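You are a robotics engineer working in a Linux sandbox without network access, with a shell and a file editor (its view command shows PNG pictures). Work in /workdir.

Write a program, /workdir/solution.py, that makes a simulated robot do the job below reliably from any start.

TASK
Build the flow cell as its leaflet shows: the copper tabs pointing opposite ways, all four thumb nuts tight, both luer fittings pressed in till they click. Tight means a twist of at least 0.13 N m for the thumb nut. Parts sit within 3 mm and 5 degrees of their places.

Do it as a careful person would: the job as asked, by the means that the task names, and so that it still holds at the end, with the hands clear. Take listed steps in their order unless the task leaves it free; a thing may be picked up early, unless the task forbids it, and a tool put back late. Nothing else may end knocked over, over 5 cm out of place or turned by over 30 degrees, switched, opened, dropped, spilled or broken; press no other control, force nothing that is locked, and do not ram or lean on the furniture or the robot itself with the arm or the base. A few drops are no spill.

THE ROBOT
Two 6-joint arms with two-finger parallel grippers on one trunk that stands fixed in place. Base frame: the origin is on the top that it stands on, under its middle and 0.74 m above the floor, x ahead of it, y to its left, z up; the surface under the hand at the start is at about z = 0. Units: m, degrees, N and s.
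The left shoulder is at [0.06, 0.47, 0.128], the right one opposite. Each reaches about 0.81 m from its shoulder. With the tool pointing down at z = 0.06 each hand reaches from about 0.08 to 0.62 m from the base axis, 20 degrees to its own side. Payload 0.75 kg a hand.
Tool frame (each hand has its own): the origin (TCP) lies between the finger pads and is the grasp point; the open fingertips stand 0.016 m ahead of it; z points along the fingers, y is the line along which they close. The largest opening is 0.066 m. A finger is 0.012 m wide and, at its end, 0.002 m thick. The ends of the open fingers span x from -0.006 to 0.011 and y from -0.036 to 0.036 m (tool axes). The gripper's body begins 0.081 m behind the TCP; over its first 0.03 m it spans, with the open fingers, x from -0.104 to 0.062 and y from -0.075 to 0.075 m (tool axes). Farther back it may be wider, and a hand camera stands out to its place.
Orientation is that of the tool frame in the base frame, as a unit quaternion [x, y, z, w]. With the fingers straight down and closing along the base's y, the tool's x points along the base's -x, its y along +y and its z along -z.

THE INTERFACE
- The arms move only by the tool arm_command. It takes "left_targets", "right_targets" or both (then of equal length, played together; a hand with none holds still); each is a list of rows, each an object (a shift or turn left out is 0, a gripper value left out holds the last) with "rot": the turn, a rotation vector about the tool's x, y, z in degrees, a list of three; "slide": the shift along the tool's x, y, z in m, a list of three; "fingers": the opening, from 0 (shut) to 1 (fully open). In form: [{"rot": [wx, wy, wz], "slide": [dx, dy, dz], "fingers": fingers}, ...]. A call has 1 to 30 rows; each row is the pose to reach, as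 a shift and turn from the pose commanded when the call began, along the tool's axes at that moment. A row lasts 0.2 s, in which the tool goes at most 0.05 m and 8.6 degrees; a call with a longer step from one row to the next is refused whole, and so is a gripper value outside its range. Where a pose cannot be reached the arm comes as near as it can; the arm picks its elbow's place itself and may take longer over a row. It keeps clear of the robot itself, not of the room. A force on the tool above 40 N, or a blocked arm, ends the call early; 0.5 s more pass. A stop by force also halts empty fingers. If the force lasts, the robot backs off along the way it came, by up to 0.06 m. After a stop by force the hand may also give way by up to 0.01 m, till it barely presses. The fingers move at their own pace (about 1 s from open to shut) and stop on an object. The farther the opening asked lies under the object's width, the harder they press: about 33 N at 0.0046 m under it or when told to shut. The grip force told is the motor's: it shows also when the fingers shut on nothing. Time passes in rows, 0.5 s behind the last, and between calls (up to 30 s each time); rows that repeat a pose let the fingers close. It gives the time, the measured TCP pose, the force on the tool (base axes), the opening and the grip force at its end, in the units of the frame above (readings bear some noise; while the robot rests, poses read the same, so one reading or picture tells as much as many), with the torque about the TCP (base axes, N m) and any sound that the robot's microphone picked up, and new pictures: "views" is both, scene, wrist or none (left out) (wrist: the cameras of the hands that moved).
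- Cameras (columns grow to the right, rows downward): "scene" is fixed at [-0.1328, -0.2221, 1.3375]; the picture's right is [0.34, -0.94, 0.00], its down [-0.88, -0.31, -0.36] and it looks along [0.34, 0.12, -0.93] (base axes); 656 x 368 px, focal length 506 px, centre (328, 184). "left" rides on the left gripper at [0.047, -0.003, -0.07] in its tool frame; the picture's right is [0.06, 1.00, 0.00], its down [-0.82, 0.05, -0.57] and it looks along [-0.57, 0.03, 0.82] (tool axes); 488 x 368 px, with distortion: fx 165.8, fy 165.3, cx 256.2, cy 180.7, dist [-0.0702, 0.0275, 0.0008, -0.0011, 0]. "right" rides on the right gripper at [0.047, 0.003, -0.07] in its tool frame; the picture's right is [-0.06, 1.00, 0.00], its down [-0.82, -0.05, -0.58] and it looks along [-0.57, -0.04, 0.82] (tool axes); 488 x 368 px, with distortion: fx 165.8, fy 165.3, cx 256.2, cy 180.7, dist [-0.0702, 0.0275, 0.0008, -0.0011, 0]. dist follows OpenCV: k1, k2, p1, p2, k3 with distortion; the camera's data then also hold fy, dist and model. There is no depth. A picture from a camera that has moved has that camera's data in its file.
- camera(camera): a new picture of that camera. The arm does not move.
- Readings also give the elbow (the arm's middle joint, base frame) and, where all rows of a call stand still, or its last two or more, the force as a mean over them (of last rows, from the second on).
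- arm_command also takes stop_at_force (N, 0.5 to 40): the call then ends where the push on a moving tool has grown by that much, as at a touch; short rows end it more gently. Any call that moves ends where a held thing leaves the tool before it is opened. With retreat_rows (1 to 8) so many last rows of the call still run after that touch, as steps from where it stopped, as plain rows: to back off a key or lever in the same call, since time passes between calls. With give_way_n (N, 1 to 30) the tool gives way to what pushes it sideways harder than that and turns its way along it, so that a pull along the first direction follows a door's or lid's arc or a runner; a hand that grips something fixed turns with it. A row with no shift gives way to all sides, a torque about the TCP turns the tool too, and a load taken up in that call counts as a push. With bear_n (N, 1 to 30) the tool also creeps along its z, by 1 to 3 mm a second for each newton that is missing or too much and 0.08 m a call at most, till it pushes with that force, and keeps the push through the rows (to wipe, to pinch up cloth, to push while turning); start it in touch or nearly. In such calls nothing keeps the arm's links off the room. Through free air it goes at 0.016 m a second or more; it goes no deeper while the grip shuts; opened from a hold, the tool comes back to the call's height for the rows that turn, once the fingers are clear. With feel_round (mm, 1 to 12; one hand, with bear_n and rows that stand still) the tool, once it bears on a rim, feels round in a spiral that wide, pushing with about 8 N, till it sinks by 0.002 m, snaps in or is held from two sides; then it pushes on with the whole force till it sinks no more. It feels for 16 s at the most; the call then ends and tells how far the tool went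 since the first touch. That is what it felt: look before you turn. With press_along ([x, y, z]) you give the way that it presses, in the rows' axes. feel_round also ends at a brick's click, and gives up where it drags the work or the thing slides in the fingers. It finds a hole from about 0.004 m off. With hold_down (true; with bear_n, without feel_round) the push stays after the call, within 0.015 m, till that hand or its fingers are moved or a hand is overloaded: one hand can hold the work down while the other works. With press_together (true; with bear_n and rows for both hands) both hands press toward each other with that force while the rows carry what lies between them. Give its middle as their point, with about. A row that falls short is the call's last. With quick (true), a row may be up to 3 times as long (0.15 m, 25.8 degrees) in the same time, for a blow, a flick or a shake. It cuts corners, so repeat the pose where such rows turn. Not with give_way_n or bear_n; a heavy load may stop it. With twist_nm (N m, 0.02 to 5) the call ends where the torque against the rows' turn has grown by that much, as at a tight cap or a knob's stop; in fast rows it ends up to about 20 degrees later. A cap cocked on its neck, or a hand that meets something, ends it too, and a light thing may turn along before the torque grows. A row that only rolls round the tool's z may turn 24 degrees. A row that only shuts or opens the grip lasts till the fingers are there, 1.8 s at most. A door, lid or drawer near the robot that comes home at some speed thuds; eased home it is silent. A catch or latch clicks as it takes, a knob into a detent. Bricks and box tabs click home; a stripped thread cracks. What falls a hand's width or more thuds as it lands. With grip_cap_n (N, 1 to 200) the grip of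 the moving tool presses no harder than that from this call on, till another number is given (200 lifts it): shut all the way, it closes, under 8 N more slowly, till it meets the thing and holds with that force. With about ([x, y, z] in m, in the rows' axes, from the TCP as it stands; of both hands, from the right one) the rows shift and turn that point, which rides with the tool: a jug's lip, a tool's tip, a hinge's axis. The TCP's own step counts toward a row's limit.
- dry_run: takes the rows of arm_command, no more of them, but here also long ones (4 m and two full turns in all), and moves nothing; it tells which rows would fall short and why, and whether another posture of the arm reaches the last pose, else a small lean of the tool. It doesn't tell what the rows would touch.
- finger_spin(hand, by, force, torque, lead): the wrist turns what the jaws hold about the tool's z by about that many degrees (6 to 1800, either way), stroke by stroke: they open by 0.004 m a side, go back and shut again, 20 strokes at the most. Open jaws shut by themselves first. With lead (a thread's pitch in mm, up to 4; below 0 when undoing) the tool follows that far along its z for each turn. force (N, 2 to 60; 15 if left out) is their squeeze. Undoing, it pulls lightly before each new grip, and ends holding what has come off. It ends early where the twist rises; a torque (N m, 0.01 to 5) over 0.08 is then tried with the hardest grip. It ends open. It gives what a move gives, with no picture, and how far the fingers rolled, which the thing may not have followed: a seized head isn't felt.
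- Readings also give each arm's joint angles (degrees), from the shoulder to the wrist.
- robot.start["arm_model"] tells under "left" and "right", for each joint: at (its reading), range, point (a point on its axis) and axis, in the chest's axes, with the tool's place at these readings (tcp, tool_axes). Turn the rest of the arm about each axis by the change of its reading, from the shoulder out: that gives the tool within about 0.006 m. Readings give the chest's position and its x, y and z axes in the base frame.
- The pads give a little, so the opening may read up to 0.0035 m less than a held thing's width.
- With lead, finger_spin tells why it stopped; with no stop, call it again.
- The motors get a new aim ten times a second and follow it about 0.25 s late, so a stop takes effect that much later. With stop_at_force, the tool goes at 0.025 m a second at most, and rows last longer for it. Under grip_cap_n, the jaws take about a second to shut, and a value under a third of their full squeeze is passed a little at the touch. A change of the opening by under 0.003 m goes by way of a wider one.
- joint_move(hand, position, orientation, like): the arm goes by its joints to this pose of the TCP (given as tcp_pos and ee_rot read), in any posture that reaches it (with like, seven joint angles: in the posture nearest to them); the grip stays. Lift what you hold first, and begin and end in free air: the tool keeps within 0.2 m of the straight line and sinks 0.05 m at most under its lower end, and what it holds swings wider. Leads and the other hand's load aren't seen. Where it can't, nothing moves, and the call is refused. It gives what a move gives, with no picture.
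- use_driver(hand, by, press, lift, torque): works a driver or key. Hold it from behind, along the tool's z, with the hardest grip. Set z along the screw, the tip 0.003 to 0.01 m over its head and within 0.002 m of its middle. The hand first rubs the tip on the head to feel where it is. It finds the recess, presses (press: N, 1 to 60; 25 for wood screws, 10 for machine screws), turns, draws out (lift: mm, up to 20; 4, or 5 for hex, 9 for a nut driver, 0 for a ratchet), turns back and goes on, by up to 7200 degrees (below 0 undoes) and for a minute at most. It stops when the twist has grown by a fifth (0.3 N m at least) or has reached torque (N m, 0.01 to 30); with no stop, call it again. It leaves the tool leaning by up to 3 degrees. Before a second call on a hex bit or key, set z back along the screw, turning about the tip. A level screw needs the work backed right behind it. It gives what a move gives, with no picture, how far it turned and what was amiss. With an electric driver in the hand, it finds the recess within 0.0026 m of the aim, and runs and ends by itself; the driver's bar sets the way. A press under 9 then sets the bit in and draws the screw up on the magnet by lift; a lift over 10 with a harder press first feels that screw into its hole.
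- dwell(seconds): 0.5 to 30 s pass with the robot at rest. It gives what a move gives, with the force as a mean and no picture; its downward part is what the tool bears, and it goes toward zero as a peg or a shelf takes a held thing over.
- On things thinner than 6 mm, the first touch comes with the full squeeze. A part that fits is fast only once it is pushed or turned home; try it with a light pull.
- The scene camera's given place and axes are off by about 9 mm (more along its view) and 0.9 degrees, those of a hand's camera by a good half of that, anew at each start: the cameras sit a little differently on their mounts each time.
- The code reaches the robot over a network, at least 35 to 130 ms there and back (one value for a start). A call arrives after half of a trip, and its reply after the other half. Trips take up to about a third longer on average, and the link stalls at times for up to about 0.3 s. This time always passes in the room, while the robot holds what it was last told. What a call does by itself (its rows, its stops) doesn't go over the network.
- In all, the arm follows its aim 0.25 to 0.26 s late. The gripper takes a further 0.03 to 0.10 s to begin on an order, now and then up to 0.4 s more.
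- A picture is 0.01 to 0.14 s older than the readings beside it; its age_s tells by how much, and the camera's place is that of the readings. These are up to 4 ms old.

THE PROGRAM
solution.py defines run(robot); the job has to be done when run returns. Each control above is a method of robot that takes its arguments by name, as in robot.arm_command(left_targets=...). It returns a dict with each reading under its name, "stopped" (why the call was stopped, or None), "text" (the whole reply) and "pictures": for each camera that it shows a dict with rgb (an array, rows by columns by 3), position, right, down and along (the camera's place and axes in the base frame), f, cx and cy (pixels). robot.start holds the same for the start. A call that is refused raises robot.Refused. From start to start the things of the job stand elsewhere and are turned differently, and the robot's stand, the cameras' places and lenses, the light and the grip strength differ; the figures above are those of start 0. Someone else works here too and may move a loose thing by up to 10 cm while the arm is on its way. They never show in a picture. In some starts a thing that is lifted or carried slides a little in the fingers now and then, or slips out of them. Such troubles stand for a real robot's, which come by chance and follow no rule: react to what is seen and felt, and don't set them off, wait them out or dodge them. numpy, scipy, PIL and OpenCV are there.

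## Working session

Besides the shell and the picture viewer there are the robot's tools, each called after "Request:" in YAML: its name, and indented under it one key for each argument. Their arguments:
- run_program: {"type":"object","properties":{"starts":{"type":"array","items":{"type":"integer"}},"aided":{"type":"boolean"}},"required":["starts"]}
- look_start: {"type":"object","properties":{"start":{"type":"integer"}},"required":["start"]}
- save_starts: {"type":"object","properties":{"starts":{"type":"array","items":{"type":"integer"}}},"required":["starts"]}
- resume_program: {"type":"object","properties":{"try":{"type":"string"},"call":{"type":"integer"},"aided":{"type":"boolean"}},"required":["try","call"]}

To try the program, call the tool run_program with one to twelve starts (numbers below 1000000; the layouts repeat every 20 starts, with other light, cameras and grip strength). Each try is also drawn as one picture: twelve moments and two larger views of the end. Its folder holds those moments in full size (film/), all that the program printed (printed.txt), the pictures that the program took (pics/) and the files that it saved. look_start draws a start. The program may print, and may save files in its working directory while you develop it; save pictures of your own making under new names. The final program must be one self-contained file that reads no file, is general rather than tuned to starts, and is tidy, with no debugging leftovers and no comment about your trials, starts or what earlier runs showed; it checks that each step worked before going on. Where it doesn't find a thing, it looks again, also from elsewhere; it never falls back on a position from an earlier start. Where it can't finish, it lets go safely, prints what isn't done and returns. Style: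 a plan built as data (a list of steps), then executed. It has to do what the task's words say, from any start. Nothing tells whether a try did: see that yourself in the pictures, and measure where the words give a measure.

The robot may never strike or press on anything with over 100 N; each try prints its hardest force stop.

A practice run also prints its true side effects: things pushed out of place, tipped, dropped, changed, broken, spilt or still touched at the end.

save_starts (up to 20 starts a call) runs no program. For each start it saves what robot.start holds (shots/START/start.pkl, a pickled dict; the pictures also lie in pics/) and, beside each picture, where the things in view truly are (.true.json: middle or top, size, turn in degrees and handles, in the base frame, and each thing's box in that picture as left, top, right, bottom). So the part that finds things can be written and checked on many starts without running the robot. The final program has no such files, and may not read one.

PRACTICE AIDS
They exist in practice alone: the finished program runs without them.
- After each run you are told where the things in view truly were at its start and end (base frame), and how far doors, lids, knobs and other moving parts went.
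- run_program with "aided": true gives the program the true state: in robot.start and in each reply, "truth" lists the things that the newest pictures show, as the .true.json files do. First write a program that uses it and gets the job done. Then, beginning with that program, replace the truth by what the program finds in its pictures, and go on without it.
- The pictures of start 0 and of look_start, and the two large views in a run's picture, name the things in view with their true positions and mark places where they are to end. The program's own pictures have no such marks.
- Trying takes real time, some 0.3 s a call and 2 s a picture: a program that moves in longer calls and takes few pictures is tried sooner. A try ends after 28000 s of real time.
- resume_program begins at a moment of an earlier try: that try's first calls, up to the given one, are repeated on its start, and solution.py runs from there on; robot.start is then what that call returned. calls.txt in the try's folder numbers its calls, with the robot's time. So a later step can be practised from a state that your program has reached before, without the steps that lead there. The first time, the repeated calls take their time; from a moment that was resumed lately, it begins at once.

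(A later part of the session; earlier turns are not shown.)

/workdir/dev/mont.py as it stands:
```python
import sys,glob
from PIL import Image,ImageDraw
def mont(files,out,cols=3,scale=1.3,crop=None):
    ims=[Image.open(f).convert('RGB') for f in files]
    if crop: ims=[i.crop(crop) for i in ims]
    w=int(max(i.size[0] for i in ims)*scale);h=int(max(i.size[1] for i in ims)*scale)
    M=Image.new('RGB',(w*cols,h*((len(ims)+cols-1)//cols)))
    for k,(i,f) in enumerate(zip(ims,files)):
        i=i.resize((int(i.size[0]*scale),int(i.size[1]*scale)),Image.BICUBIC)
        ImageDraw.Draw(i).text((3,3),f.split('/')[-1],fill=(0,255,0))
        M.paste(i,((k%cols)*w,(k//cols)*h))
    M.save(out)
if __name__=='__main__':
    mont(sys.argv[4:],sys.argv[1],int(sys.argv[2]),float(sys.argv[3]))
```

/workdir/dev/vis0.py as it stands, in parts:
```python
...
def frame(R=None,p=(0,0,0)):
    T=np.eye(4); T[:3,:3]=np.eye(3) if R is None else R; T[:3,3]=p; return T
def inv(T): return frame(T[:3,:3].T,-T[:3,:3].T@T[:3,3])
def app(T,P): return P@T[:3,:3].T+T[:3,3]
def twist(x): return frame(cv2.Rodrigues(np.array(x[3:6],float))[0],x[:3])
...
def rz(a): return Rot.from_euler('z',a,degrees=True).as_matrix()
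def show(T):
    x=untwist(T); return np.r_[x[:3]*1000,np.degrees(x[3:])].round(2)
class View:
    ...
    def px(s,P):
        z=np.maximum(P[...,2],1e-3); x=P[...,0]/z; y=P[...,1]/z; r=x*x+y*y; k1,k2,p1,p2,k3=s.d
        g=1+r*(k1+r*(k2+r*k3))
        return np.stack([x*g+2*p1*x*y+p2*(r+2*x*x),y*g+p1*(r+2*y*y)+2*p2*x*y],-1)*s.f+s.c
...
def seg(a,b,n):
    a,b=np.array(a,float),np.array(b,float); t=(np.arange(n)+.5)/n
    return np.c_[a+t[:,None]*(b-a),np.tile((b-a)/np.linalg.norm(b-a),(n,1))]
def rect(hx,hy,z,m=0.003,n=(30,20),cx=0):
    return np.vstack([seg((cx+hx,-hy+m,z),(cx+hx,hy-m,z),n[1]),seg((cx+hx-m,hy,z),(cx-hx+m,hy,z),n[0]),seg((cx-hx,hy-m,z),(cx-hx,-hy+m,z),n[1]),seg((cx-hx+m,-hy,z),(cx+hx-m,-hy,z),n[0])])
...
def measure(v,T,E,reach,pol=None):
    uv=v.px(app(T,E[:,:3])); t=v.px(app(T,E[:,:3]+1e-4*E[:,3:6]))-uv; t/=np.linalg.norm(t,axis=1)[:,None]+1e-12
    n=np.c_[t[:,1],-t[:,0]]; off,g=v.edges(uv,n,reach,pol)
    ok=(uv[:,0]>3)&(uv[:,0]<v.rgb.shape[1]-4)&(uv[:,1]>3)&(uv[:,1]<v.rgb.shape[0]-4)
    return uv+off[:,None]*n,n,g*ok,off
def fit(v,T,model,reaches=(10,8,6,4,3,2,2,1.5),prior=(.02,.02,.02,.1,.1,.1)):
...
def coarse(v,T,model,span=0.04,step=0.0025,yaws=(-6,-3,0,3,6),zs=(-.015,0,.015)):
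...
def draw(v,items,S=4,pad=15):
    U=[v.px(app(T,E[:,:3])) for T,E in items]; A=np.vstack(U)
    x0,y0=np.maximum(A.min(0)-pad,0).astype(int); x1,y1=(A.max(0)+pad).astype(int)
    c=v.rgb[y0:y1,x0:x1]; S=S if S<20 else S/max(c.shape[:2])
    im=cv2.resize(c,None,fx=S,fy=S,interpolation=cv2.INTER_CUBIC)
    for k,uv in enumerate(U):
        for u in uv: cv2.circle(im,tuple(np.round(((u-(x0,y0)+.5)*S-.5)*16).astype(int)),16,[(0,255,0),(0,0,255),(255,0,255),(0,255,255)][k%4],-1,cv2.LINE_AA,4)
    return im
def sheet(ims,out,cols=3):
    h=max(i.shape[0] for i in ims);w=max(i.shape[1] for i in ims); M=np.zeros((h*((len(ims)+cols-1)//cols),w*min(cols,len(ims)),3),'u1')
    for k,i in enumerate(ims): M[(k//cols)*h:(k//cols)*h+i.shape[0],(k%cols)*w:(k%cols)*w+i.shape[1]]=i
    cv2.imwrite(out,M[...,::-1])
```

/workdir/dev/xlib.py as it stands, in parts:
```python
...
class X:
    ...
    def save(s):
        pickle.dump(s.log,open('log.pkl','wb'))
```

Request:
run_program:
  starts: [0]
  aided: true

```text
start 0: the program ran to its end; ended at 100 s after 77 calls; force stops 0; side effects: none; picture: runs/004_start0/film.png
truly, at the start (base frame, m): cell base middle [0.305, -0.03, 0.041], turned -90.0 degrees; copper collector middle [0.229, 0.242, 0.016], turned 97.0 degrees; graphite electrode middle [0.14, -0.186, 0.018], turned -84.0 degrees; gasket middle [0.335, 0.119, 0.016], turned -83.0 degrees; flow frame middle [0.245, 0.108, 0.019], turned -83.0 degrees; membrane plate middle [0.153, -0.31, 0.016], turned -84.0 degrees; flow frame middle [0.23, -0.177, 0.019], turned -84.0 degrees; gasket middle [0.409, 0.254, 0.016], turned -83.0 degrees; graphite electrode middle [0.424, 0.13, 0.018], turned -83.0 degrees; copper collector middle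 [0.244, -0.311, 0.016], turned -84.0 degrees; end plate middle [0.32, 0.243, 0.02], turned -83.0 degrees; carbon felt block middle [0.319, -0.167, 0.019], turned -84.0 degrees; thumb nut middle [0.418, -0.017, 0.008], turned -139.0 degrees; thumb nut middle [0.168, -0.009, 0.008], turned -121.0 degrees; thumb nut middle [0.409, -0.242, 0.008], turned 90.0 degrees; thumb nut middle [0.221, 0.003, 0.008], turned 112.0 degrees
truly, at the end (base frame, m): cell base middle [0.302, -0.043, 0.041], turned -93.0 degrees; copper collector middle [0.229, 0.242, 0.016], turned 97.0 degrees; graphite electrode middle [0.14, -0.186, 0.018], turned -84.0 degrees; gasket middle [0.335, 0.119, 0.016], turned -83.0 degrees; flow frame middle [0.245, 0.108, 0.019], turned -83.0 degrees; membrane plate middle [0.153, -0.31, 0.016], turned -84.0 degrees; flow frame middle [0.23, -0.177, 0.019], turned -84.0 degrees; gasket middle [0.409, 0.254, 0.016], turned -83.0 degrees; graphite electrode middle [0.424, 0.13, 0.018], turned -83.0 degrees; copper collector middle [0.244, -0.311, 0.016], turned -84.0 degrees; end plate middle [0.32, 0.243, 0.02], turned -83.0 degrees; carbon felt block middle [0.319, -0.167, 0.019], turned -84.0 degrees; thumb nut middle [0.418, -0.017, 0.008], turned -139.0 degrees; thumb nut middle [0.168, -0.009, 0.008], turned -121.0 degrees; thumb nut middle [0.409, -0.242, 0.008], turned 90.0 degrees; thumb nut middle [0.221, 0.003, 0.008], turned 112.0 degrees
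.152] err [-20.6 -18.5 -10.9] [-0.57  0.08 -0.08] F [-0.9, -3.3, -2.3] w 0.0661 0.0 None t 65.9
j2 right cmd [ 0.28  -0.1    0.154] err [-20.4 -18.2 -10.8] [-0.57  0.08 -0.08] F [-1.6, -2.6, -2.4] w 0.0661 0.0 None t 66.6
j2 right cmd [ 0.28  -0.1    0.156] err [-20.3 -17.8 -12.1] [-0.57  0.08 -0.08] F [-1.8, -3.0, -2.3] w 0.0661 0.0 None t 67.4
j2 right cmd [ 0.28  -0.1    0.158] err [-20.7 -18.4 -13.3] [-0.81  0.16 -0.16] F [-1.4, -1.4, -2.9] w 0.0661 0.2 None t 68.2
j2 right cmd [ 0.28 -0.1   0.16] err [-20.5 -18.8 -14.1] [-0.89  0.24 -0.16] F [-0.7, -0.7, -3.6] w 0.0661 0.1 None t 68.9
j2 right cmd [ 0.28  -0.1    0.162] err [-20.3 -18.  -13. ] [-0.81  0.16 -0.16] F [-1.6, -2.3, -3.8] w 0.0661 0.0 None t 69.7
j2 right cmd [ 0.28  -0.1    0.164] err [-20.8 -18.4 -14.2] [-0.97  0.32 -0.16] F [-1.0, -0.1, -3.0] w 0.0661 0.1 None t 70.4
j2 right cmd [ 0.28  -0.1    0.162] err [-20.5 -17.9 -12. ] [-0.89  0.24 -0.16] F [0.3, 0.3, -2.3] w 0.0661 0.1 None t 71.2
j2 right cmd [ 0.28 -0.1   0.16] err [-19.8 -16.7  -9.8] [-0.49  0.   -0.16] F [1.3, 3.4, -0.1] w 0.0661 0.1 None t 71.9
j2 right cmd [ 0.28  -0.1    0.158] err [-18.9 -15.6  -7.8] [-0.24 -0.08 -0.16] F [2.6, 5.0, 1.2] w 0.0661 0.1 None t 72.7
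j2 right cmd [ 0.28  -0.1    0.156] err [-18.8 -15.5  -7.1] [-0.08 -0.24 -0.16] F [2.4, 5.2, 2.2] w 0.0661 0.0 None t 73.4
j2 right cmd [ 0.28  -0.1    0.154] err [-18.7 -15.5  -6.4] [-0.   -0.16 -0.16] F [2.4, 4.0, 1.7] w 0.0661 0.0 None t 74.2
j2 right cmd [ 0.28  -0.1    0.152] err [-19.  -15.5  -6.1] [ 0.08 -0.24 -0.16] F [1.5, 3.6, 1.1] w 0.0661 0.0 None t 75.0
j2 right cmd [ 0.28 -0.1   0.15] err [-18.9 -15.8  -5.4] [ 0.16 -0.32 -0.08] F [1.8, 3.8, 2.1] w 0.0661 0.1 None t 75.7
j2 right cmd [ 0.28  -0.1    0.148] err [-18.6 -15.3  -4.6] [ 0.32 -0.49 -0.16] F [1.1, 2.2, 2.4] w 0.0661 0.1 None t 76.5
j2 right cmd [ 0.28  -0.1    0.146] err [-18.7 -15.4  -4.1] [ 0.41 -0.41 -0.16] F [1.0, 1.9, 1.9] w 0.0661 0.1 None t 77.2
j right cmd [ 0.28 -0.1   0.15] err [-19.7 -17.1  -8. ] [-0.08 -0.24 -0.16] F [-0.5, -1.3, -0.4] w 0.0661 0.0 None t 78.0
[0.2603, -0.1171, 0.1421] [-0.2, -1.0, 0.0]
[0.2604, -0.1171, 0.1422] [-0.4, -1.1, -1.0]
[0.2605, -0.117, 0.1424] [-1.1, 0.2, -1.3]
[0.2608, -0.1169, 0.1426] [-0.5, -0.1, -0.5]
leaf right cmd [ 0.47 -0.12  0.21] err [-23.5 -18.1  -8.9] [-0.2   0.48  0.54] F [-4.6, -5.8, -1.6] w 0.0661 0.0 None t 98.7
leaf right cmd [0.47 0.   0.21] err [-19.3 -16.4  -6.5] [-0.25  0.23  0.03] F [-6.3, -12.1, -3.4] w 0.0661 0.1 None t 100.3
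```

```bash
cd /workdir; head -53 runs/004_start0/printed.txt | cut -c1-175 | sed 's/right cmd//; s/w 0.06[0-9]* 0.[0-9]//'; f=($(ls runs/004_start0/pics/*right.png)); python3 dev/mont.py tmp/a.png 4 1.0 ${f[@]:1:16}
```

```text
park left cmd [0.25 0.35 0.25] err [-0.2 -1.9  1.7] [-0.57 -0.11  0.23] F [3.1, -1.9, 3.5]  None t 2.0
a  [ 0.305 -0.03   0.16 ] err [ 2.  -3.2 -0.1] [-0.41 -0.08 -0.65] F [-4.9, -9.3, -3.4]  None t 5.0
base  [ 0.305 -0.03   0.1  ] err [3.4 0.  4.3] [ 0.24 -0.4  -0.4 ] F [1.0, 1.2, 2.3]  None t 6.3
base  [ 0.305 -0.     0.1  ] err [ 0.  -1.8  0. ] [-0.49 -0.16  0.16] F [-5.9, -9.6, -1.0]  None t 7.5
base  [0.305 0.    0.1  ] err [-0.9  1.5 -8.8] [-1.12  0.2  -0.21] F [4.7, 8.0, -1.0]  None t 9.1
base  [ 0.305 -0.03   0.1  ] err [ 1.4 -0.9 -7.9] [-0.84  0.21 -0.2 ] F [2.0, 5.6, -0.4]  None t 10.2
base  [ 0.305 -0.     0.11 ] err [-1.7  1.5 -7. ] [-0.72  0.52  0.22] F [3.6, 6.1, -0.6]  None t 11.8
base  [ 0.305 -0.03   0.11 ] err [ 1.6 -4.1 -5.9] [-1.18  0.15 -0.2 ] F [-0.2, -3.8, -1.4]  None t 13.9
base  [ 0.305 -0.03   0.11 ] err [ 1.9 -3.   0.7] [-0.44 -0.17 -0.14] F [-1.4, -7.4, -0.3]  None t 16.1
base  [ 0.335 -0.03   0.105] err [ 0.9 -2.9  0.8] [-0.37 -0.06 -0.36] F [-2.4, -6.8, -0.8]  None t 17.3
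base  [ 0.335 -0.03   0.11 ] err [2.  1.3 5.4] [ 0.61 -0.05 -0.22] F [0.9, 1.6, 3.4]  None t 18.6
base  [ 0.335 -0.03   0.11 ] err [-0.9 -0.5  0.5] [-0.46 -0.23  0.  ] F [-4.9, -9.2, -1.8]  None t 21.0
up  [0.4  0.02 0.13] err [-21.2 -15.2  -5.5] [-0.46 -0.11  0.11] F [-3.5, -4.3, -0.2]  None t 22.3
up  [ 0.4  -0.1   0.13] err [-19.6 -14.3 -12.9] [-0.65  0.49  0.  ] F [7.2, 7.6, 1.1]  None t 25.6
luer  [ 0.4  -0.02  0.05] err [-14.9 -19.8   0.8] [-0.   -0.78 -0.21] F [-0.4, -1.7, 4.1]  None t 27.4
luer  [0.405 0.03  0.04 ] err [-20.3 -16.5  -5.9] [-0.3   0.21  0.27] F [-6.6, -8.3, 0.7]  None t 28.8
up  [ 0.4  -0.1   0.15] err [-20.2 -12.4 -13.8] [-0.24  0.41  0.  ] F [5.4, 7.6, 0.7]  None t 30.7
up  [ 0.36 -0.2   0.15] err [-19.3 -14.7  -8.1] [0.   0.34 0.46] F [5.0, 4.7, 0.1]  None t 34.1
luer2  [ 0.36 -0.36  0.12] err [-18.5 -13.2  -9.4] [0.69 0.34 0.  ] F [5.1, 2.0, 0.3]  None t 36.1
j  [ 0.28 -0.1   0.15] err [-20.7 -18.7  -7.4] [-0.24 -0.24 -0.4 ] F [-2.1, -3.5, 0.2]  None t 39.4
j0  [ 0.282 -0.1    0.15 ] err [-22.6 -18.5  -7.3] [-0.24 -0.24 -0.08] F [-4.1, -5.6, -1.6]  None t 40.2
j0  [ 0.284 -0.1    0.15 ] err [-22.1 -18.7  -7. ] [-0.08 -0.24 -0.08] F [-4.4, -6.2, -2.3]  None t 41.0
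j0  [ 0.286 -0.1    0.15 ] err [-22.5 -18.   -7.9] [-0.08 -0.24 -0.08] F [-4.0, -6.4, -0.7]  None t 41.7
j0  [ 0.288 -0.1    0.15 ] err [-22.9 -18.7  -7.6] [-0.08 -0.24  0.  ] F [-4.1, -5.3, -1.9]  None t 42.5
j0  [ 0.29 -0.1   0.15] err [-23.3 -18.3  -7.6] [-0.08 -0.24  0.  ] F [-4.7, -6.0, -1.6]  None t 43.2
j0  [ 0.292 -0.1    0.15 ] err [-22.6 -18.3  -7.6] [-0.08 -0.24  0.  ] F [-3.5, -5.4, -2.0]  None t 44.0
j0  [ 0.294 -0.1    0.15 ] err [-23.3 -18.5  -6.2] [-0.08 -0.24  0.  ] F [-4.6, -4.8, -1.6]  None t 44.7
j0  [ 0.292 -0.1    0.15 ] err [-21.2 -18.4  -6.1] [-0.08 -0.24  0.  ] F [-2.2, -3.2, -1.1]  None t 45.5
j0  [ 0.29 -0.1   0.15] err [-19.2 -18.3  -6.1] [-0.08 -0.24  0.  ] F [-0.4, -2.5, 0.0]  None t 46.2
j0  [ 0.288 -0.1    0.15 ] err [-17.4 -18.1  -6.3] [-0.   -0.16 -0.16] F [1.1, -0.3, 0.9]  None t 47.0
j0  [ 0.286 -0.1    0.15 ] err [-16.8 -16.8  -6.3] [ 0.08 -0.24 -0.16] F [2.0, 2.9, 0.7]  None t 47.8
j0  [ 0.284 -0.1    0.15 ] err [-16.1 -16.4  -7. ] [-0.   -0.32 -0.16] F [3.6, 3.1, 1.5]  None t 48.5
j0  [ 0.282 -0.1    0.15 ] err [-16.4 -17.1  -9.1] [-0.24 -0.08 -0.16] F [3.6, 4.7, 1.0]  None t 49.3
j0  [ 0.28 -0.1   0.15] err [-16.6 -17.2 -10.3] [-0.41  0.08 -0.16] F [3.9, 6.7, 1.4]  None t 50.0
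j0  [ 0.278 -0.1    0.15 ] err [-15.1 -17.  -10.2] [-0.41  0.08 -0.16] F [3.9, 6.2, 0.1]  None t 50.8
j0  [ 0.276 -0.1    0.15 ] err [-15.8 -16.7 -10.5] [-0.32  0.   -0.08] F [4.6, 6.5, -0.6]  None t 51.5
j  [ 0.28 -0.1   0.15] err [-19.7 -16.5 -10.5] [-0.32  0.   -0.08] F [1.1, 2.0, -1.1]  None t 52.3
j1  [ 0.28  -0.098  0.15 ] err [-19.8 -18.6 -10.4] [-0.32  0.   -0.08] F [-2.2, -2.8, -2.4]  None t 53.0
j1  [ 0.28  -0.096  0.15 ] err [-19.4 -19.5  -8.1] [-0.24 -0.08 -0.16] F [-2.9, -5.4, -1.7]  None t 53.8
j1  [ 0.28  -0.094  0.15 ] err [-18.5 -20.1  -7. ] [-0.08 -0.24 -0.16] F [-3.0, -7.0, -1.8]  None t 54.5
j1  [ 0.28  -0.092  0.15 ] err [-17.5 -20.3  -6.8] [-0.08 -0.24 -0.16] F [-2.9, -7.3, -0.8]  None t 55.3
j1  [ 0.28 -0.09  0.15] err [-18.5 -20.4  -7.5] [-0.16 -0.16 -0.16] F [-3.1, -6.6, -2.5]  None t 56.1
j1  [ 0.28  -0.088  0.15 ] err [-18.9 -20.3  -7.2] [-0.16 -0.16 -0.16] F [-2.7, -6.8, -2.8]  None t 56.8
j1  [ 0.28  -0.086  0.15 ] err [-18.2 -20.7  -7.1] [-0.16 -0.16 -0.16] F [-2.6, -6.2, -1.2]  None t 57.6
j1  [ 0.28  -0.088  0.15 ] err [-18.9 -17.8  -6.8] [-0.16 -0.16 -0.16] F [0.3, -1.1, -0.3]  None t 58.3
j1  [ 0.28 -0.09  0.15] err [-18.7 -15.4  -7. ] [-0.   -0.32 -0.16] F [1.6, 3.9, 1.7]  None t 59.1
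j1  [ 0.28  -0.092  0.15 ] err [-19.4 -14.9  -9.1] [-0.32 -0.16 -0.16] F [2.6, 5.9, 0.9]  None t 59.8
j1  [ 0.28  -0.094  0.15 ] err [-20.4 -14.8 -11.1] [-0.49  0.   -0.08] F [3.5, 6.5, 0.6]  None t 60.6
j1  [ 0.28  -0.096  0.15 ] err [-20.5 -14.9 -11.6] [-0.49  0.    0.  ] F [3.2, 6.8, 0.4]  None t 61.4
j1  [ 0.28  -0.098  0.15 ] err [-19.8 -13.9 -11. ] [-0.49  0.    0.  ] F [3.1, 7.2, 1.0]  None t 62.1
j1  [ 0.28 -0.1   0.15] err [-20.1 -14.8 -10.3] [-0.49  0.   -0.08] F [3.2, 7.6, 0.7]  None t 62.9
j1  [ 0.28  -0.102  0.15 ] err [-20.2 -14.8 -10.9] [-0.49  0.   -0.08] F [3.5, 7.2, 0.8]  None t 63.6
j1  [ 0.28  -0.104  0.15 ] err [-20.6 -14.1 -10.3] [-0.49  0.   -0.08] F [3.5, 6.9, 0.5]  None t 64.4
```

View /workdir/tmp/a.png

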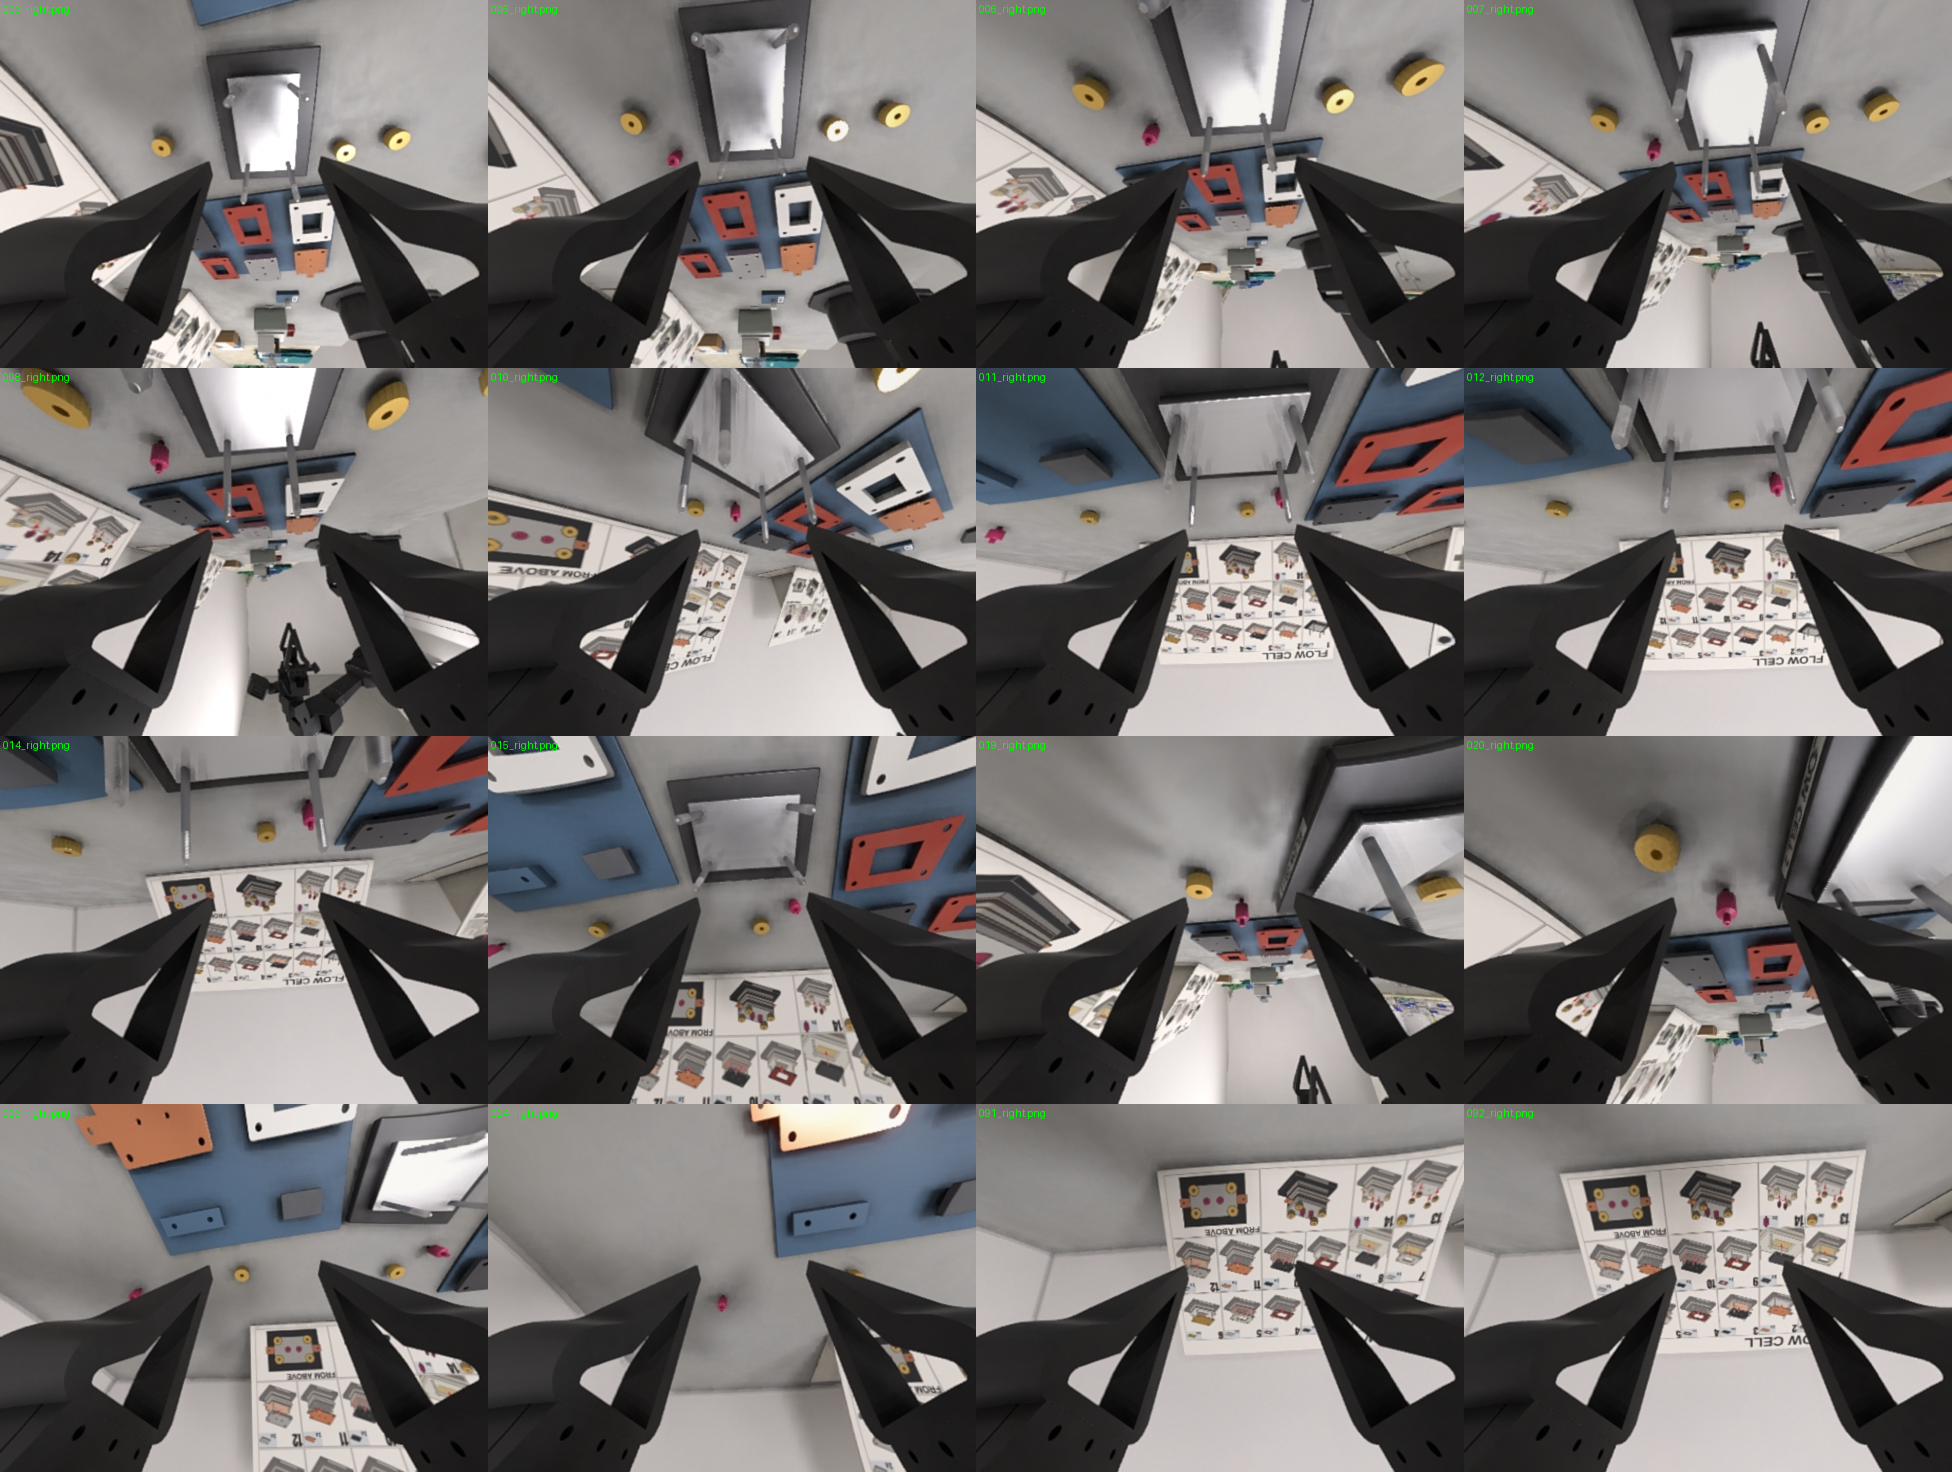

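```bash
cd /workdir/dev; cat > m2.py <<'E'
from vis0 import *
from scipy.optimize import least_squares
L=pickle.load(open('../runs/004_start0/log.pkl','rb'))
L0=pickle.load(open('../runs/003_start0/log.pkl','rb'))
R=[r for t,r in L if t=='base']; R=[R[i] for i in (0,1,3,5,6,9)]+[r for t,r in L0 if t in('base14','oblique','oblique2','felt')]
def box(hx,hy,z0,z1,c,low=True):
    E=[rect(hx,hy,z1,0.002)]
    if low:
        B=rect(hx,hy,z0,0.002); n=np.c_[B[:,4],-B[:,3]]; d=c-B[:,:3]
        E.append(B[(d[:,:2]*n).sum(1)/np.linalg.norm(d,axis=1)>0.25])
    return np.vstack(E)
def rods(r,z0,z1,c):
    E=[]
    for sx in(1,-1):
        for sy in(1,-1):
            p=np.array([sx*.036,sy*.021]); d=c[:2]-p; D=np.linalg.norm(d)
            if D<0.03: continue
            n=np.array([-d[1],d[0]])/D
            for s in(1,-1): E.append(seg((*(p+s*r*n),z0),(*(p+s*r*n),z1),12))
    return np.vstack(E)
def mk(g,c): return np.vstack([box(g[0],g[1],0,g[2],c),box(g[3],g[4],g[2],g[5],c),rods(g[6],.026,.072,c)])
g=np.array([.062,.046,.012,.045,.029,.020,.0025])
W=frame(rz(-90),(.305,-.03,0)); V=[View(r['pictures']['right']) for r in R]; Ts=[]
for v in V:
    model=lambda c:mk(g,c)
    c=[fit(v,T,model) for T in coarse(v,inv(v.T)@W,model,span=.02,zs=(-.01,-.005,0,.005))]; T,sc,_,_=max(c,key=lambda a:a[1]); Ts.append(T)
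for reach in (3,2,2,1.5):
    C=[inv(T)[:3,3] for T in Ts]; M=[measure(v,T,mk(g,c),reach) for v,T,c in zip(V,Ts,C)]
    def res(x):
        o=[]
        for k,(v,T,c,m) in enumerate(zip(V,Ts,C,M)):
            E=mk(x[:7],c)
            if len(E)!=len(m[0]): E=mk(g,c)
            o.append(((v.px(app(T@twist(x[7+6*k:13+6*k]),E[:,:3]))-m[0])*m[1]).sum(1)*np.clip((m[2]-2)/8,0,1))
        return np.r_[np.concatenate(o),(x[0]-.062)*1e4]
    x=least_squares(res,np.r_[g,np.zeros(6*len(V))],loss='cauchy',f_scale=.4,x_scale='jac',max_nfev=15).x
    g=x[:7]; Ts=[T@twist(x[7+6*k:13+6*k]) for k,T in enumerate(Ts)]; print(g*1000)
ims=[]
for v,T,r in zip(V,Ts,R):
    e=W@inv(T); print('cam true-told (world)',((e[:3,3]-v.T[:3,3])*1000).round(1),Rot.from_matrix(e[:3,:3]@v.T[:3,:3].T).as_rotvec(degrees=True).round(2),r['right_joint angles'])
    tips=np.array([[sx*.036,sy*.021,z,0,0,1] for sx in(1,-1) for sy in(1,-1) for z in(.076,.082)])
    ims.append(draw(v,[(T,mk(g,inv(T)[:3,3])[::2]),(T,tips)],S=560,pad=6))
sheet([ims[i] for i in(0,2,3,4,7,8)],'../tmp/a.png')
E
python3 m2.py
```

```text
[61.2699 45.5511 10.7654 44.6749 28.7933 20.7878  2.4656]
[61.0719 45.4445 10.6501 44.5624 28.7083 20.8689  2.456 ]
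[61.1027 45.4878 10.6214 44.6035 28.7133 20.903   2.4566]
[61.1212 45.509  10.6409 44.6253 28.7238 20.9319  2.4503]
cam true-told (world) [ 1.4 -6.6 -2.8] [ 1.15 -0.92 -0.41] [60.7, 31.6, 0.0, 67.6, -0.3, 80.4, -28.9]
cam true-told (world) [ 0.2 -5.6 -2.3] [ 0.77 -1.25 -0.49] [62.5, 37.8, 0.0, 57.7, -0.3, 84.9, -27.7]
cam true-told (world) [ 2.3 -7.  -4.3] [ 0.96 -0.7  -0.7 ] [55.4, 19.8, 0.0, 92.9, 18.1, 48.6, -44.2]
cam true-told (world) [-5.6 -7.6 -7.6] [ 1.63 -1.12 -0.11] [65.2, 13.5, 0.0, 103.6, -22.1, 32.7, 35.6]
cam true-told (world) [-9.9 -3.1 -5.8] [ 0.71 -0.29  0.12] [73.2, 24.0, 0.0, 86.2, -37.7, 64.5, 88.3]
cam true-told (world) [-9.4 -2.9 -2.5] [ 0.33 -0.91 -0.55] [58.2, 34.8, 0.0, 60.9, -0.3, 84.6, 58.2]
cam true-told (world) [-0.5 -7.8 -1.8] [ 1.35 -1.47 -0.64] [61.0, 30.7, 0.0, 61.2, -0.3, 87.6, -28.9]
cam true-told (world) [ 2.1 -8.6 -6.2] [ 1.31 -0.88 -0.96] [50.0, 10.6, 0.0, 105.4, 27.4, 44.4, -56.8]
cam true-told (world) [ 2.6 -8.6 -5.1] [-0.73 -0.82 -0.95] [40.8, 9.5, 0.0, 124.6, 70.9, 34.5, -107.5]
cam true-told (world) [ 1.7 -5.8  0.1] [ 0.71 -0.78 -0.45] [49.7, 14.5, 0.0, 102.8, 0.0, 62.1, -46.1]
```

View /workdir/tmp/a.png

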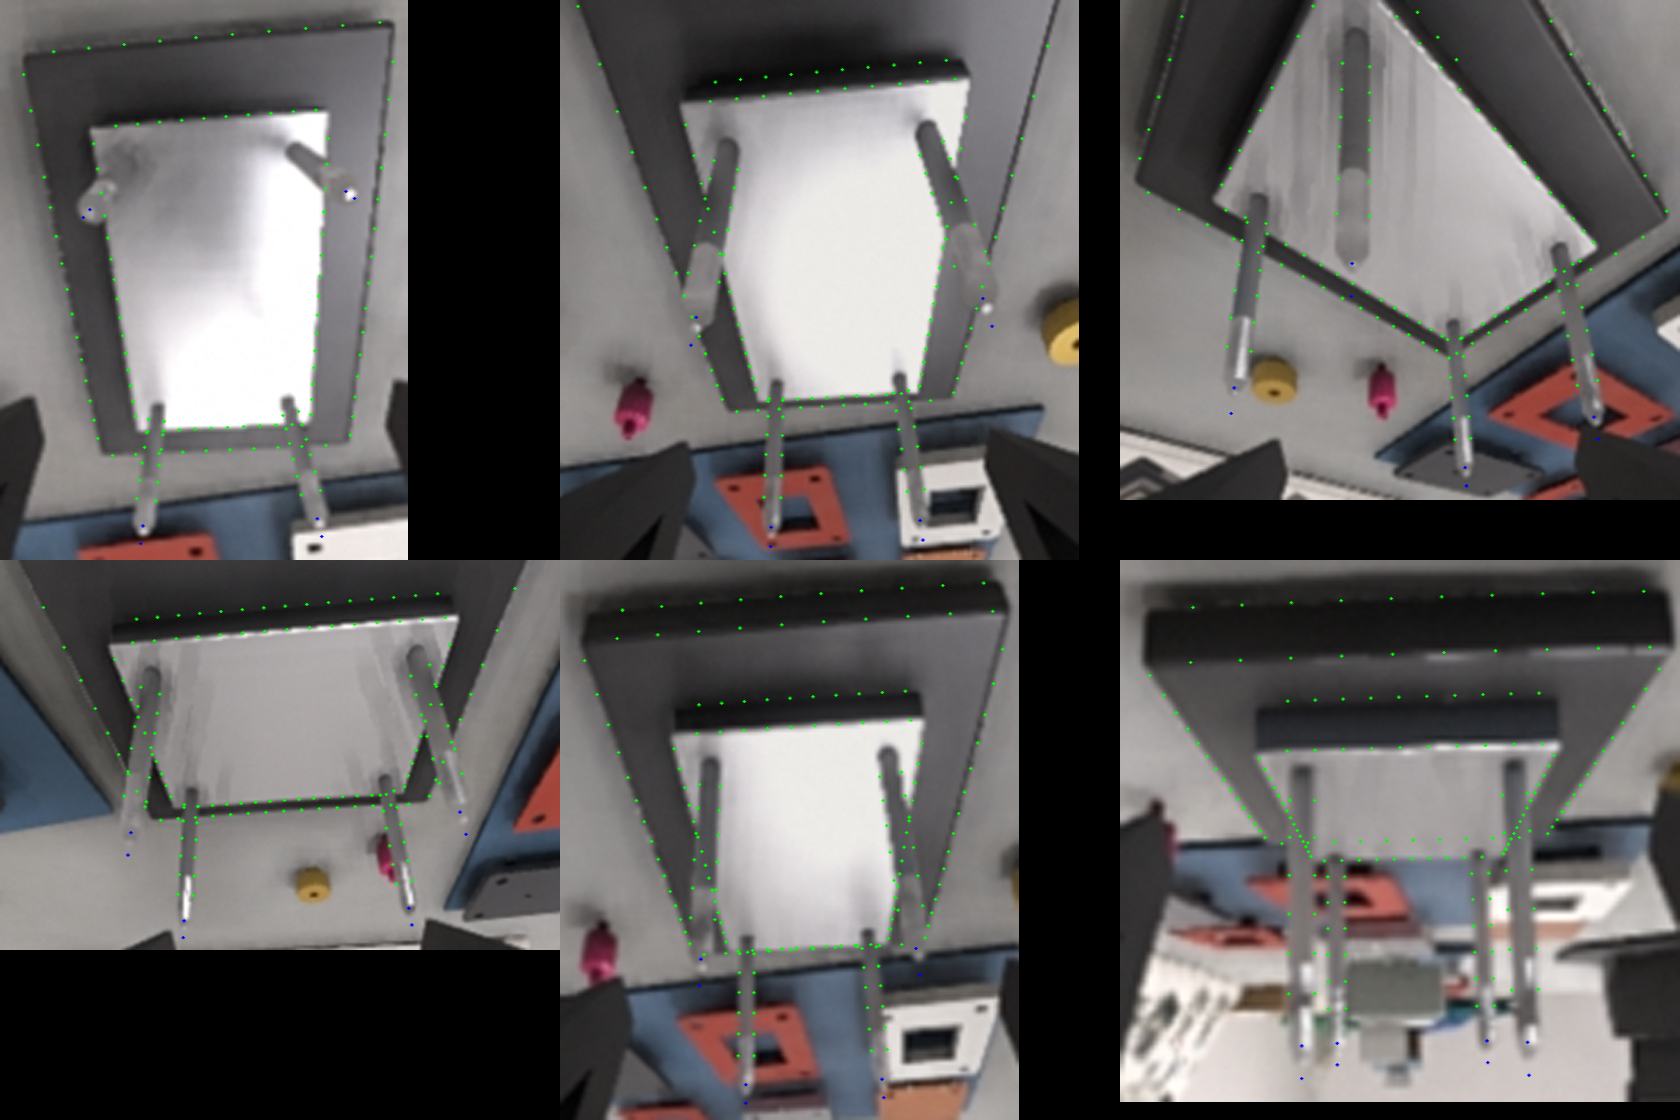

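```bash
cd /workdir; python3 - <<'E'
from PIL import Image
P='runs/004_start0/pics/'
items=[('008',(10,0,110,100)),('008',(125,55,195,125)),('019',(195,125,295,225)),('020',(160,80,230,150)),('020',(230,135,300,205)),('014',(225,50,335,160))]
M=Image.new('RGB',(1800,1000))
for k,(n,b) in enumerate(items):
    M.paste(Image.open(P+n+'_right.png').crop(b).resize((300,300),Image.BICUBIC),(k*300,0))
M.paste(Image.open(P+'092_right.png').crop((90,40,410,260)).rotate(180).resize((1018,700),Image.BICUBIC),(0,300))
M.paste(Image.open('runs/003_start0/pics/019_right.png').crop((190,230,380,368)).rotate(180).resize((780,566),Image.BICUBIC),(1020,300))
M.save('tmp/a.png')
E
```

```text
(no output)
```

View /workdir/tmp/a.png

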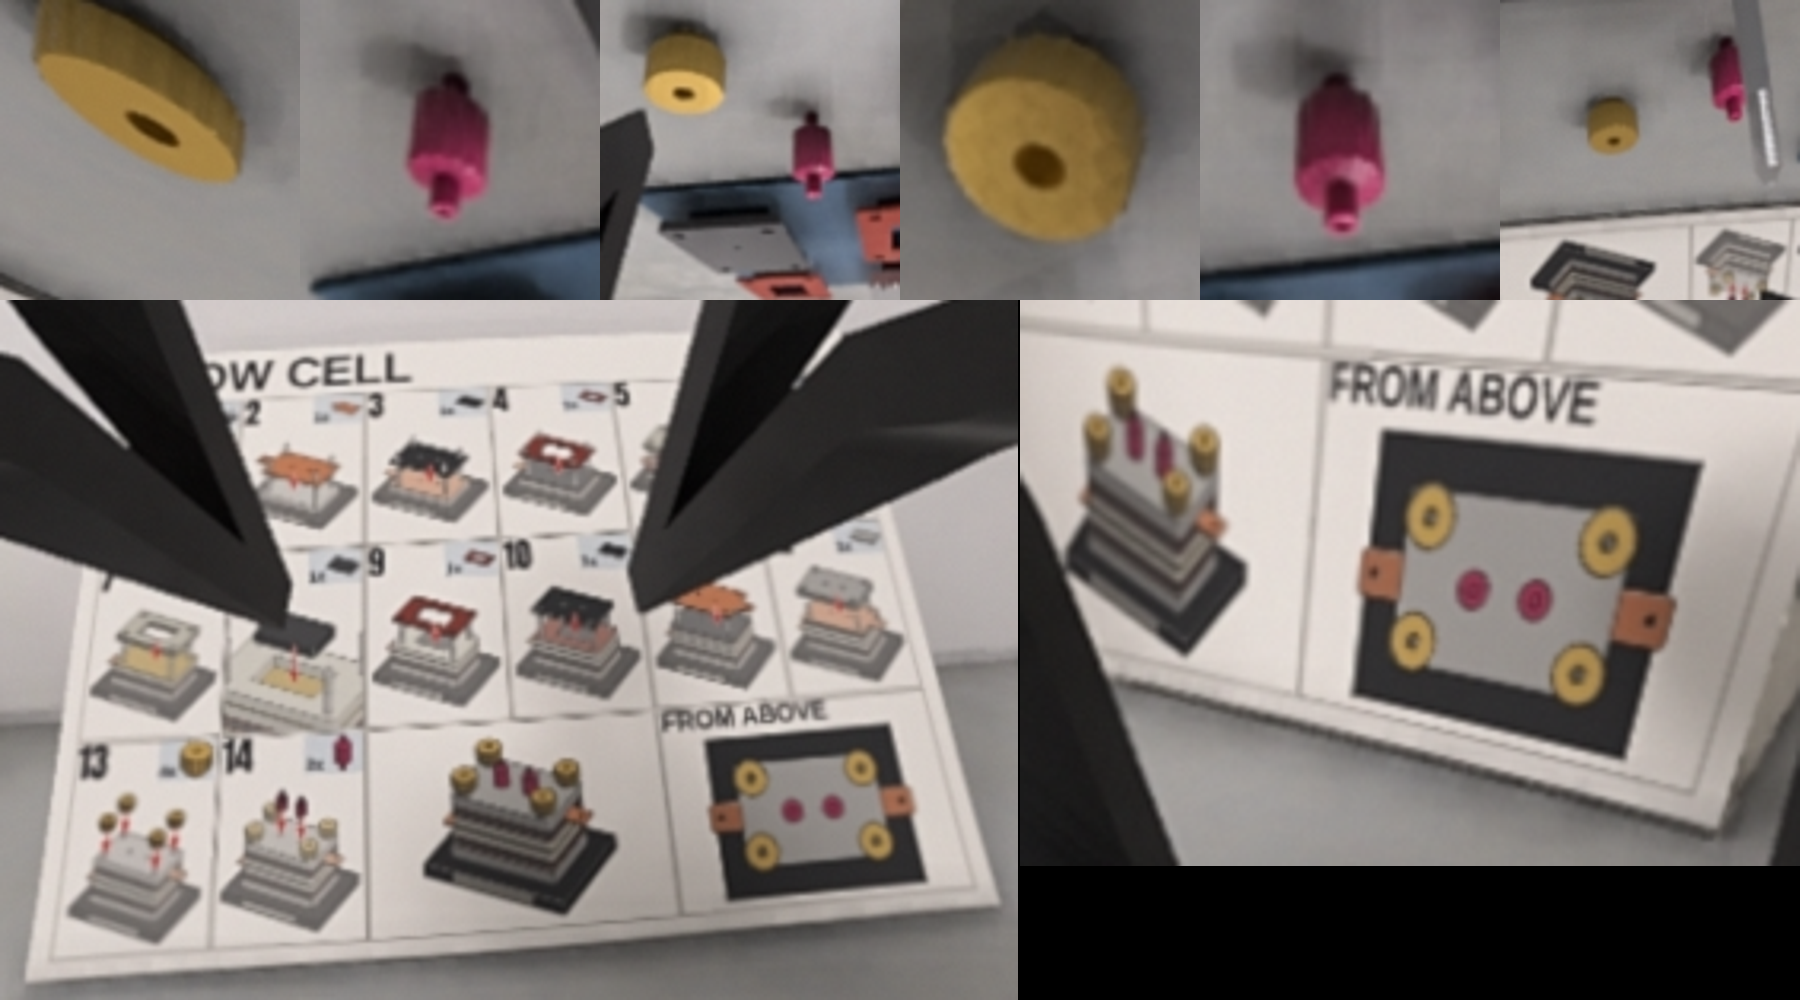

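```bash
cd /workdir/dev; cat > kin0.py <<'E'
from vis0 import *
class Kin:
    def __init__(s,st,h):
        m=st['arm_model'][h]; k=[0,1,3,4,5,6]; c=np.array(st['chest position'])
        s.k=k; s.at=np.radians(m['at'])[k]; s.pt=np.array(m['point'])[k]+(0,0,.128); s.ax=np.array(m['axis'])[k]; s.ax/=np.linalg.norm(s.ax,axis=1)[:,None]
        s.T0=frame(Rot.from_matrix(np.array(m['tool_axes']).T).as_matrix(),np.array(m['tcp'])+(0,0,.128))
    def fk(s,q):
        T=np.eye(4); A=[];P=[]
        for a,p,d in zip(s.ax,s.pt,q-s.at):
            A.append(T[:3,:3]@a);P.append(app(T,p)); R=cv2.Rodrigues(a*d)[0]; T=T@frame(R,p-R@p)
        T=T@s.T0; A=np.array(A); return T,np.vstack([np.cross(A,T[:3,3]-np.array(P)).T,A.T])
    def ik(s,T,q):
        for i in range(8):
            F,J=s.fk(q); e=np.r_[T[:3,3]-F[:3,3],Rot.from_matrix(T[:3,:3]@F[:3,:3].T).as_rotvec()]
            q=q+np.linalg.solve(J.T@J+1e-8*np.eye(6),J.T@e)
        return q
def tool(r,h): return frame(Rot.from_quat(r[h+'_ee_rot']).as_matrix(),r[h+'_tcp_pos'])
E
cat > m3.py <<'E'
from kin0 import *
import re
st=pickle.load(open('../shots/0/start.pkl','rb')); K=Kin(st,'right')
L=pickle.load(open('../runs/004_start0/log.pkl','rb'))[1:]
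lines=[l for l in open('../runs/004_start0/printed.txt') if 'right cmd' in l]
E=[];TAU=[]
for i,((tag,r),l) in enumerate(zip(L,lines)):
    q=np.radians(r['right_joint angles'])[K.k]; T=tool(r,'right'); F,J=K.fk(q)
    if i<3: print('fk err',show(inv(F)@T))
    a=[np.array(x.split(),float) for x in re.findall(r'\[([^\]]*)\]',l)[:3]]
    C=frame(Rot.from_rotvec(-a[2],degrees=True).as_matrix()@T[:3,:3],T[:3,3]-a[1]/1000+(np.array([-.0197,-.0167,-.0085]) if i>10 else 0))
    e=K.ik(T,q)-K.ik(C,q); tau=J.T@np.r_[r['right_wrist_force'],r['right_torque']]
    E.append(e);TAU.append(tau)
    if i<36: print(tag,np.degrees(e).round(2),tau.round(2))
E=np.array(E);TAU=np.array(TAU)
for j in range(6):
    s=slice(11,None); p=np.polyfit(E[s,j],TAU[s,j],1); print(j,p,np.std(np.polyval(p,E[s,j])-TAU[s,j]),np.std(TAU[s,j]))
E
python3 m3.py
```

```text
fk err [-0.17  0.17  0.55 -0.04  0.04 -0.  ]
a [-0.27 -0.18  0.32 -0.27  0.18  0.38] [-0.22  1.27  2.99 -0.1   2.    0.06]
fk err [ 0.33 -0.18  0.38 -0.05  0.01  0.01]
base [-0.24 -0.11 -0.65 -0.24  0.35  0.19] [-0.2  -1.07 -0.94 -0.13 -0.18  0.06]
fk err [-0.15 -0.23  0.13  0.08  0.04  0.02]
base [ 0.05 -0.09  0.16 -0.37  0.29 -0.08] [ 0.45  0.76  2.78  0.12  2.16 -0.04]
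base [ 0.38  1.24 -0.54 -0.7   0.22  0.88] [-0.24  0.32 -2.11  0.02 -1.6  -0.01]
base [-0.06  0.91 -0.04 -0.42 -0.13  0.28] [ 0.45 -0.04 -1.61  0.31 -1.03  0.03]
base [ 0.26  0.92 -0.3  -0.35  0.14  0.42] [-0.12  0.22 -1.74  0.27 -0.81 -0.02]
base [-0.26  0.4   0.28 -0.23  0.46 -0.13] [-0.78  0.7   1.51 -0.02  0.7  -0.02]
base [-0.22 -0.21  0.26 -0.21  0.26 -0.19] [-1.1   0.22  2.04  0.15  1.37 -0.07]
base [-0.13 -0.19  0.18 -0.1   0.44  0.02] [-0.89  0.58  2.19  0.34  1.45  0.05]
base [-0.21 -0.26 -0.67  0.27  0.15 -0.34] [ 0.13 -1.72 -1.52 -0.56 -0.28 -0.04]
base [ 0.22 -0.   -0.09 -0.44  0.36  0.27] [-0.4   1.    2.82 -0.15  1.97  0.03]
up [ 0.33  3.52 -7.55 -0.36  4.35  0.11] [0.23 0.06 0.6  0.   1.02 0.06]
up [ 0.21  1.13 -0.98 -0.07  0.66  0.23] [-0.22 -0.51 -2.84  0.03 -1.96  0.1 ]
luer [-0.45 -0.97 -0.31 -1.05  0.62  0.61] [-0.14 -1.89 -0.73  0.    0.28 -0.13]
luer [ 0.05  0.1  -0.75 -0.05  1.04 -0.04] [ 0.52  0.54  2.57  0.05  2.01 -0.02]
up [ 0.33  1.08 -0.72  0.15  0.09  0.31] [ 0.43 -0.31 -2.45  0.3  -1.9   0.07]
up [ 0.06  0.44 -0.65  0.23  0.47 -0.46] [ 0.11  0.15 -1.84 -0.01 -1.27 -0.07]
luer2 [ 0.05  0.55 -0.4   0.83 -0.04 -0.29] [ 0.05 -0.1  -1.77  0.02 -1.01  0.02]
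j [ 0.14 -0.4   0.34 -0.34  0.15  0.62] [ 0.03 -0.02  1.17 -0.02  0.94  0.01]
j0 [ 0.39 -0.55  0.53 -0.34  0.11  0.55] [0.29 0.56 2.34 0.11 1.4  0.04]
j0 [ 0.27 -0.64  0.59 -0.25 -0.01  0.41] [0.24 0.71 2.6  0.11 1.4  0.05]
j0 [ 0.37 -0.53  0.62 -0.25 -0.14  0.51] [0.06 0.13 2.19 0.03 1.46 0.05]
j0 [ 0.37 -0.69  0.79 -0.25 -0.15  0.43] [0.29 0.61 2.28 0.14 1.27 0.06]
j0 [ 0.44 -0.67  0.76 -0.25 -0.14  0.5 ] [0.35 0.44 2.4  0.18 1.41 0.06]
j0 [ 0.35 -0.6   0.67 -0.25 -0.12  0.41] [0.02 0.68 2.27 0.   1.24 0.08]
j0 [ 0.42 -0.76  0.62 -0.25  0.09  0.48] [0.52 0.5  2.15 0.23 1.24 0.08]
j0 [ 0.18 -0.55  0.3  -0.25  0.19  0.23] [ 0.08  0.44  1.4  -0.01  0.82  0.02]
j0 [-0.05 -0.34  0.01 -0.25  0.28  0.  ] [-0.33  0.05  0.71 -0.22  0.56 -0.06]
j0 [-0.31 -0.15 -0.22 -0.14  0.29 -0.12] [-0.38 -0.27 -0.25 -0.27  0.03 -0.07]
j0 [-0.28  0.04 -0.48 -0.17  0.26 -0.08] [-0.01 -0.15 -1.06 -0.05 -0.62 -0.09]
j0 [-0.28  0.21 -0.59 -0.28  0.22 -0.06] [-0.55 -0.48 -1.57 -0.34 -0.83 -0.08]
j0 [-0.34  0.37 -0.41 -0.19  0.2  -0.13] [-0.22 -0.28 -1.82 -0.23 -1.12 -0.08]
j0 [-0.35  0.54 -0.4  -0.14  0.25 -0.16] [ 0.05 -0.4  -2.42 -0.06 -1.46 -0.06]
j0 [-0.52  0.7  -0.64 -0.14  0.34 -0.33] [-0.06  0.07 -1.99 -0.08 -1.44 -0.06]
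j0 [-0.4   0.62 -0.47 -0.16  0.13 -0.29] [-0.27  0.42 -1.89 -0.21 -1.5  -0.06]
j [ 0.09  0.3  -0.03 -0.16  0.    0.21] [-0.01  0.45 -0.32  0.01 -0.48  0.02]
0 [37.8075 -0.0462] 0.30194986434295845 0.34269209803525563
1 [-3.7158  0.1846] 0.6050200144841723 0.6065438807209669
2 [33.3107  0.2112] 1.736039597606026 1.8462663200321667
3 [6.9971 0.0264] 0.12937608499815434 0.1322428613003107
4 [ 4.5272 -0.0047] 1.152026177216909 1.1529195418009237
5 [ 5.6058 -0.012 ] 0.046052388808915844 0.05438275545789833
```

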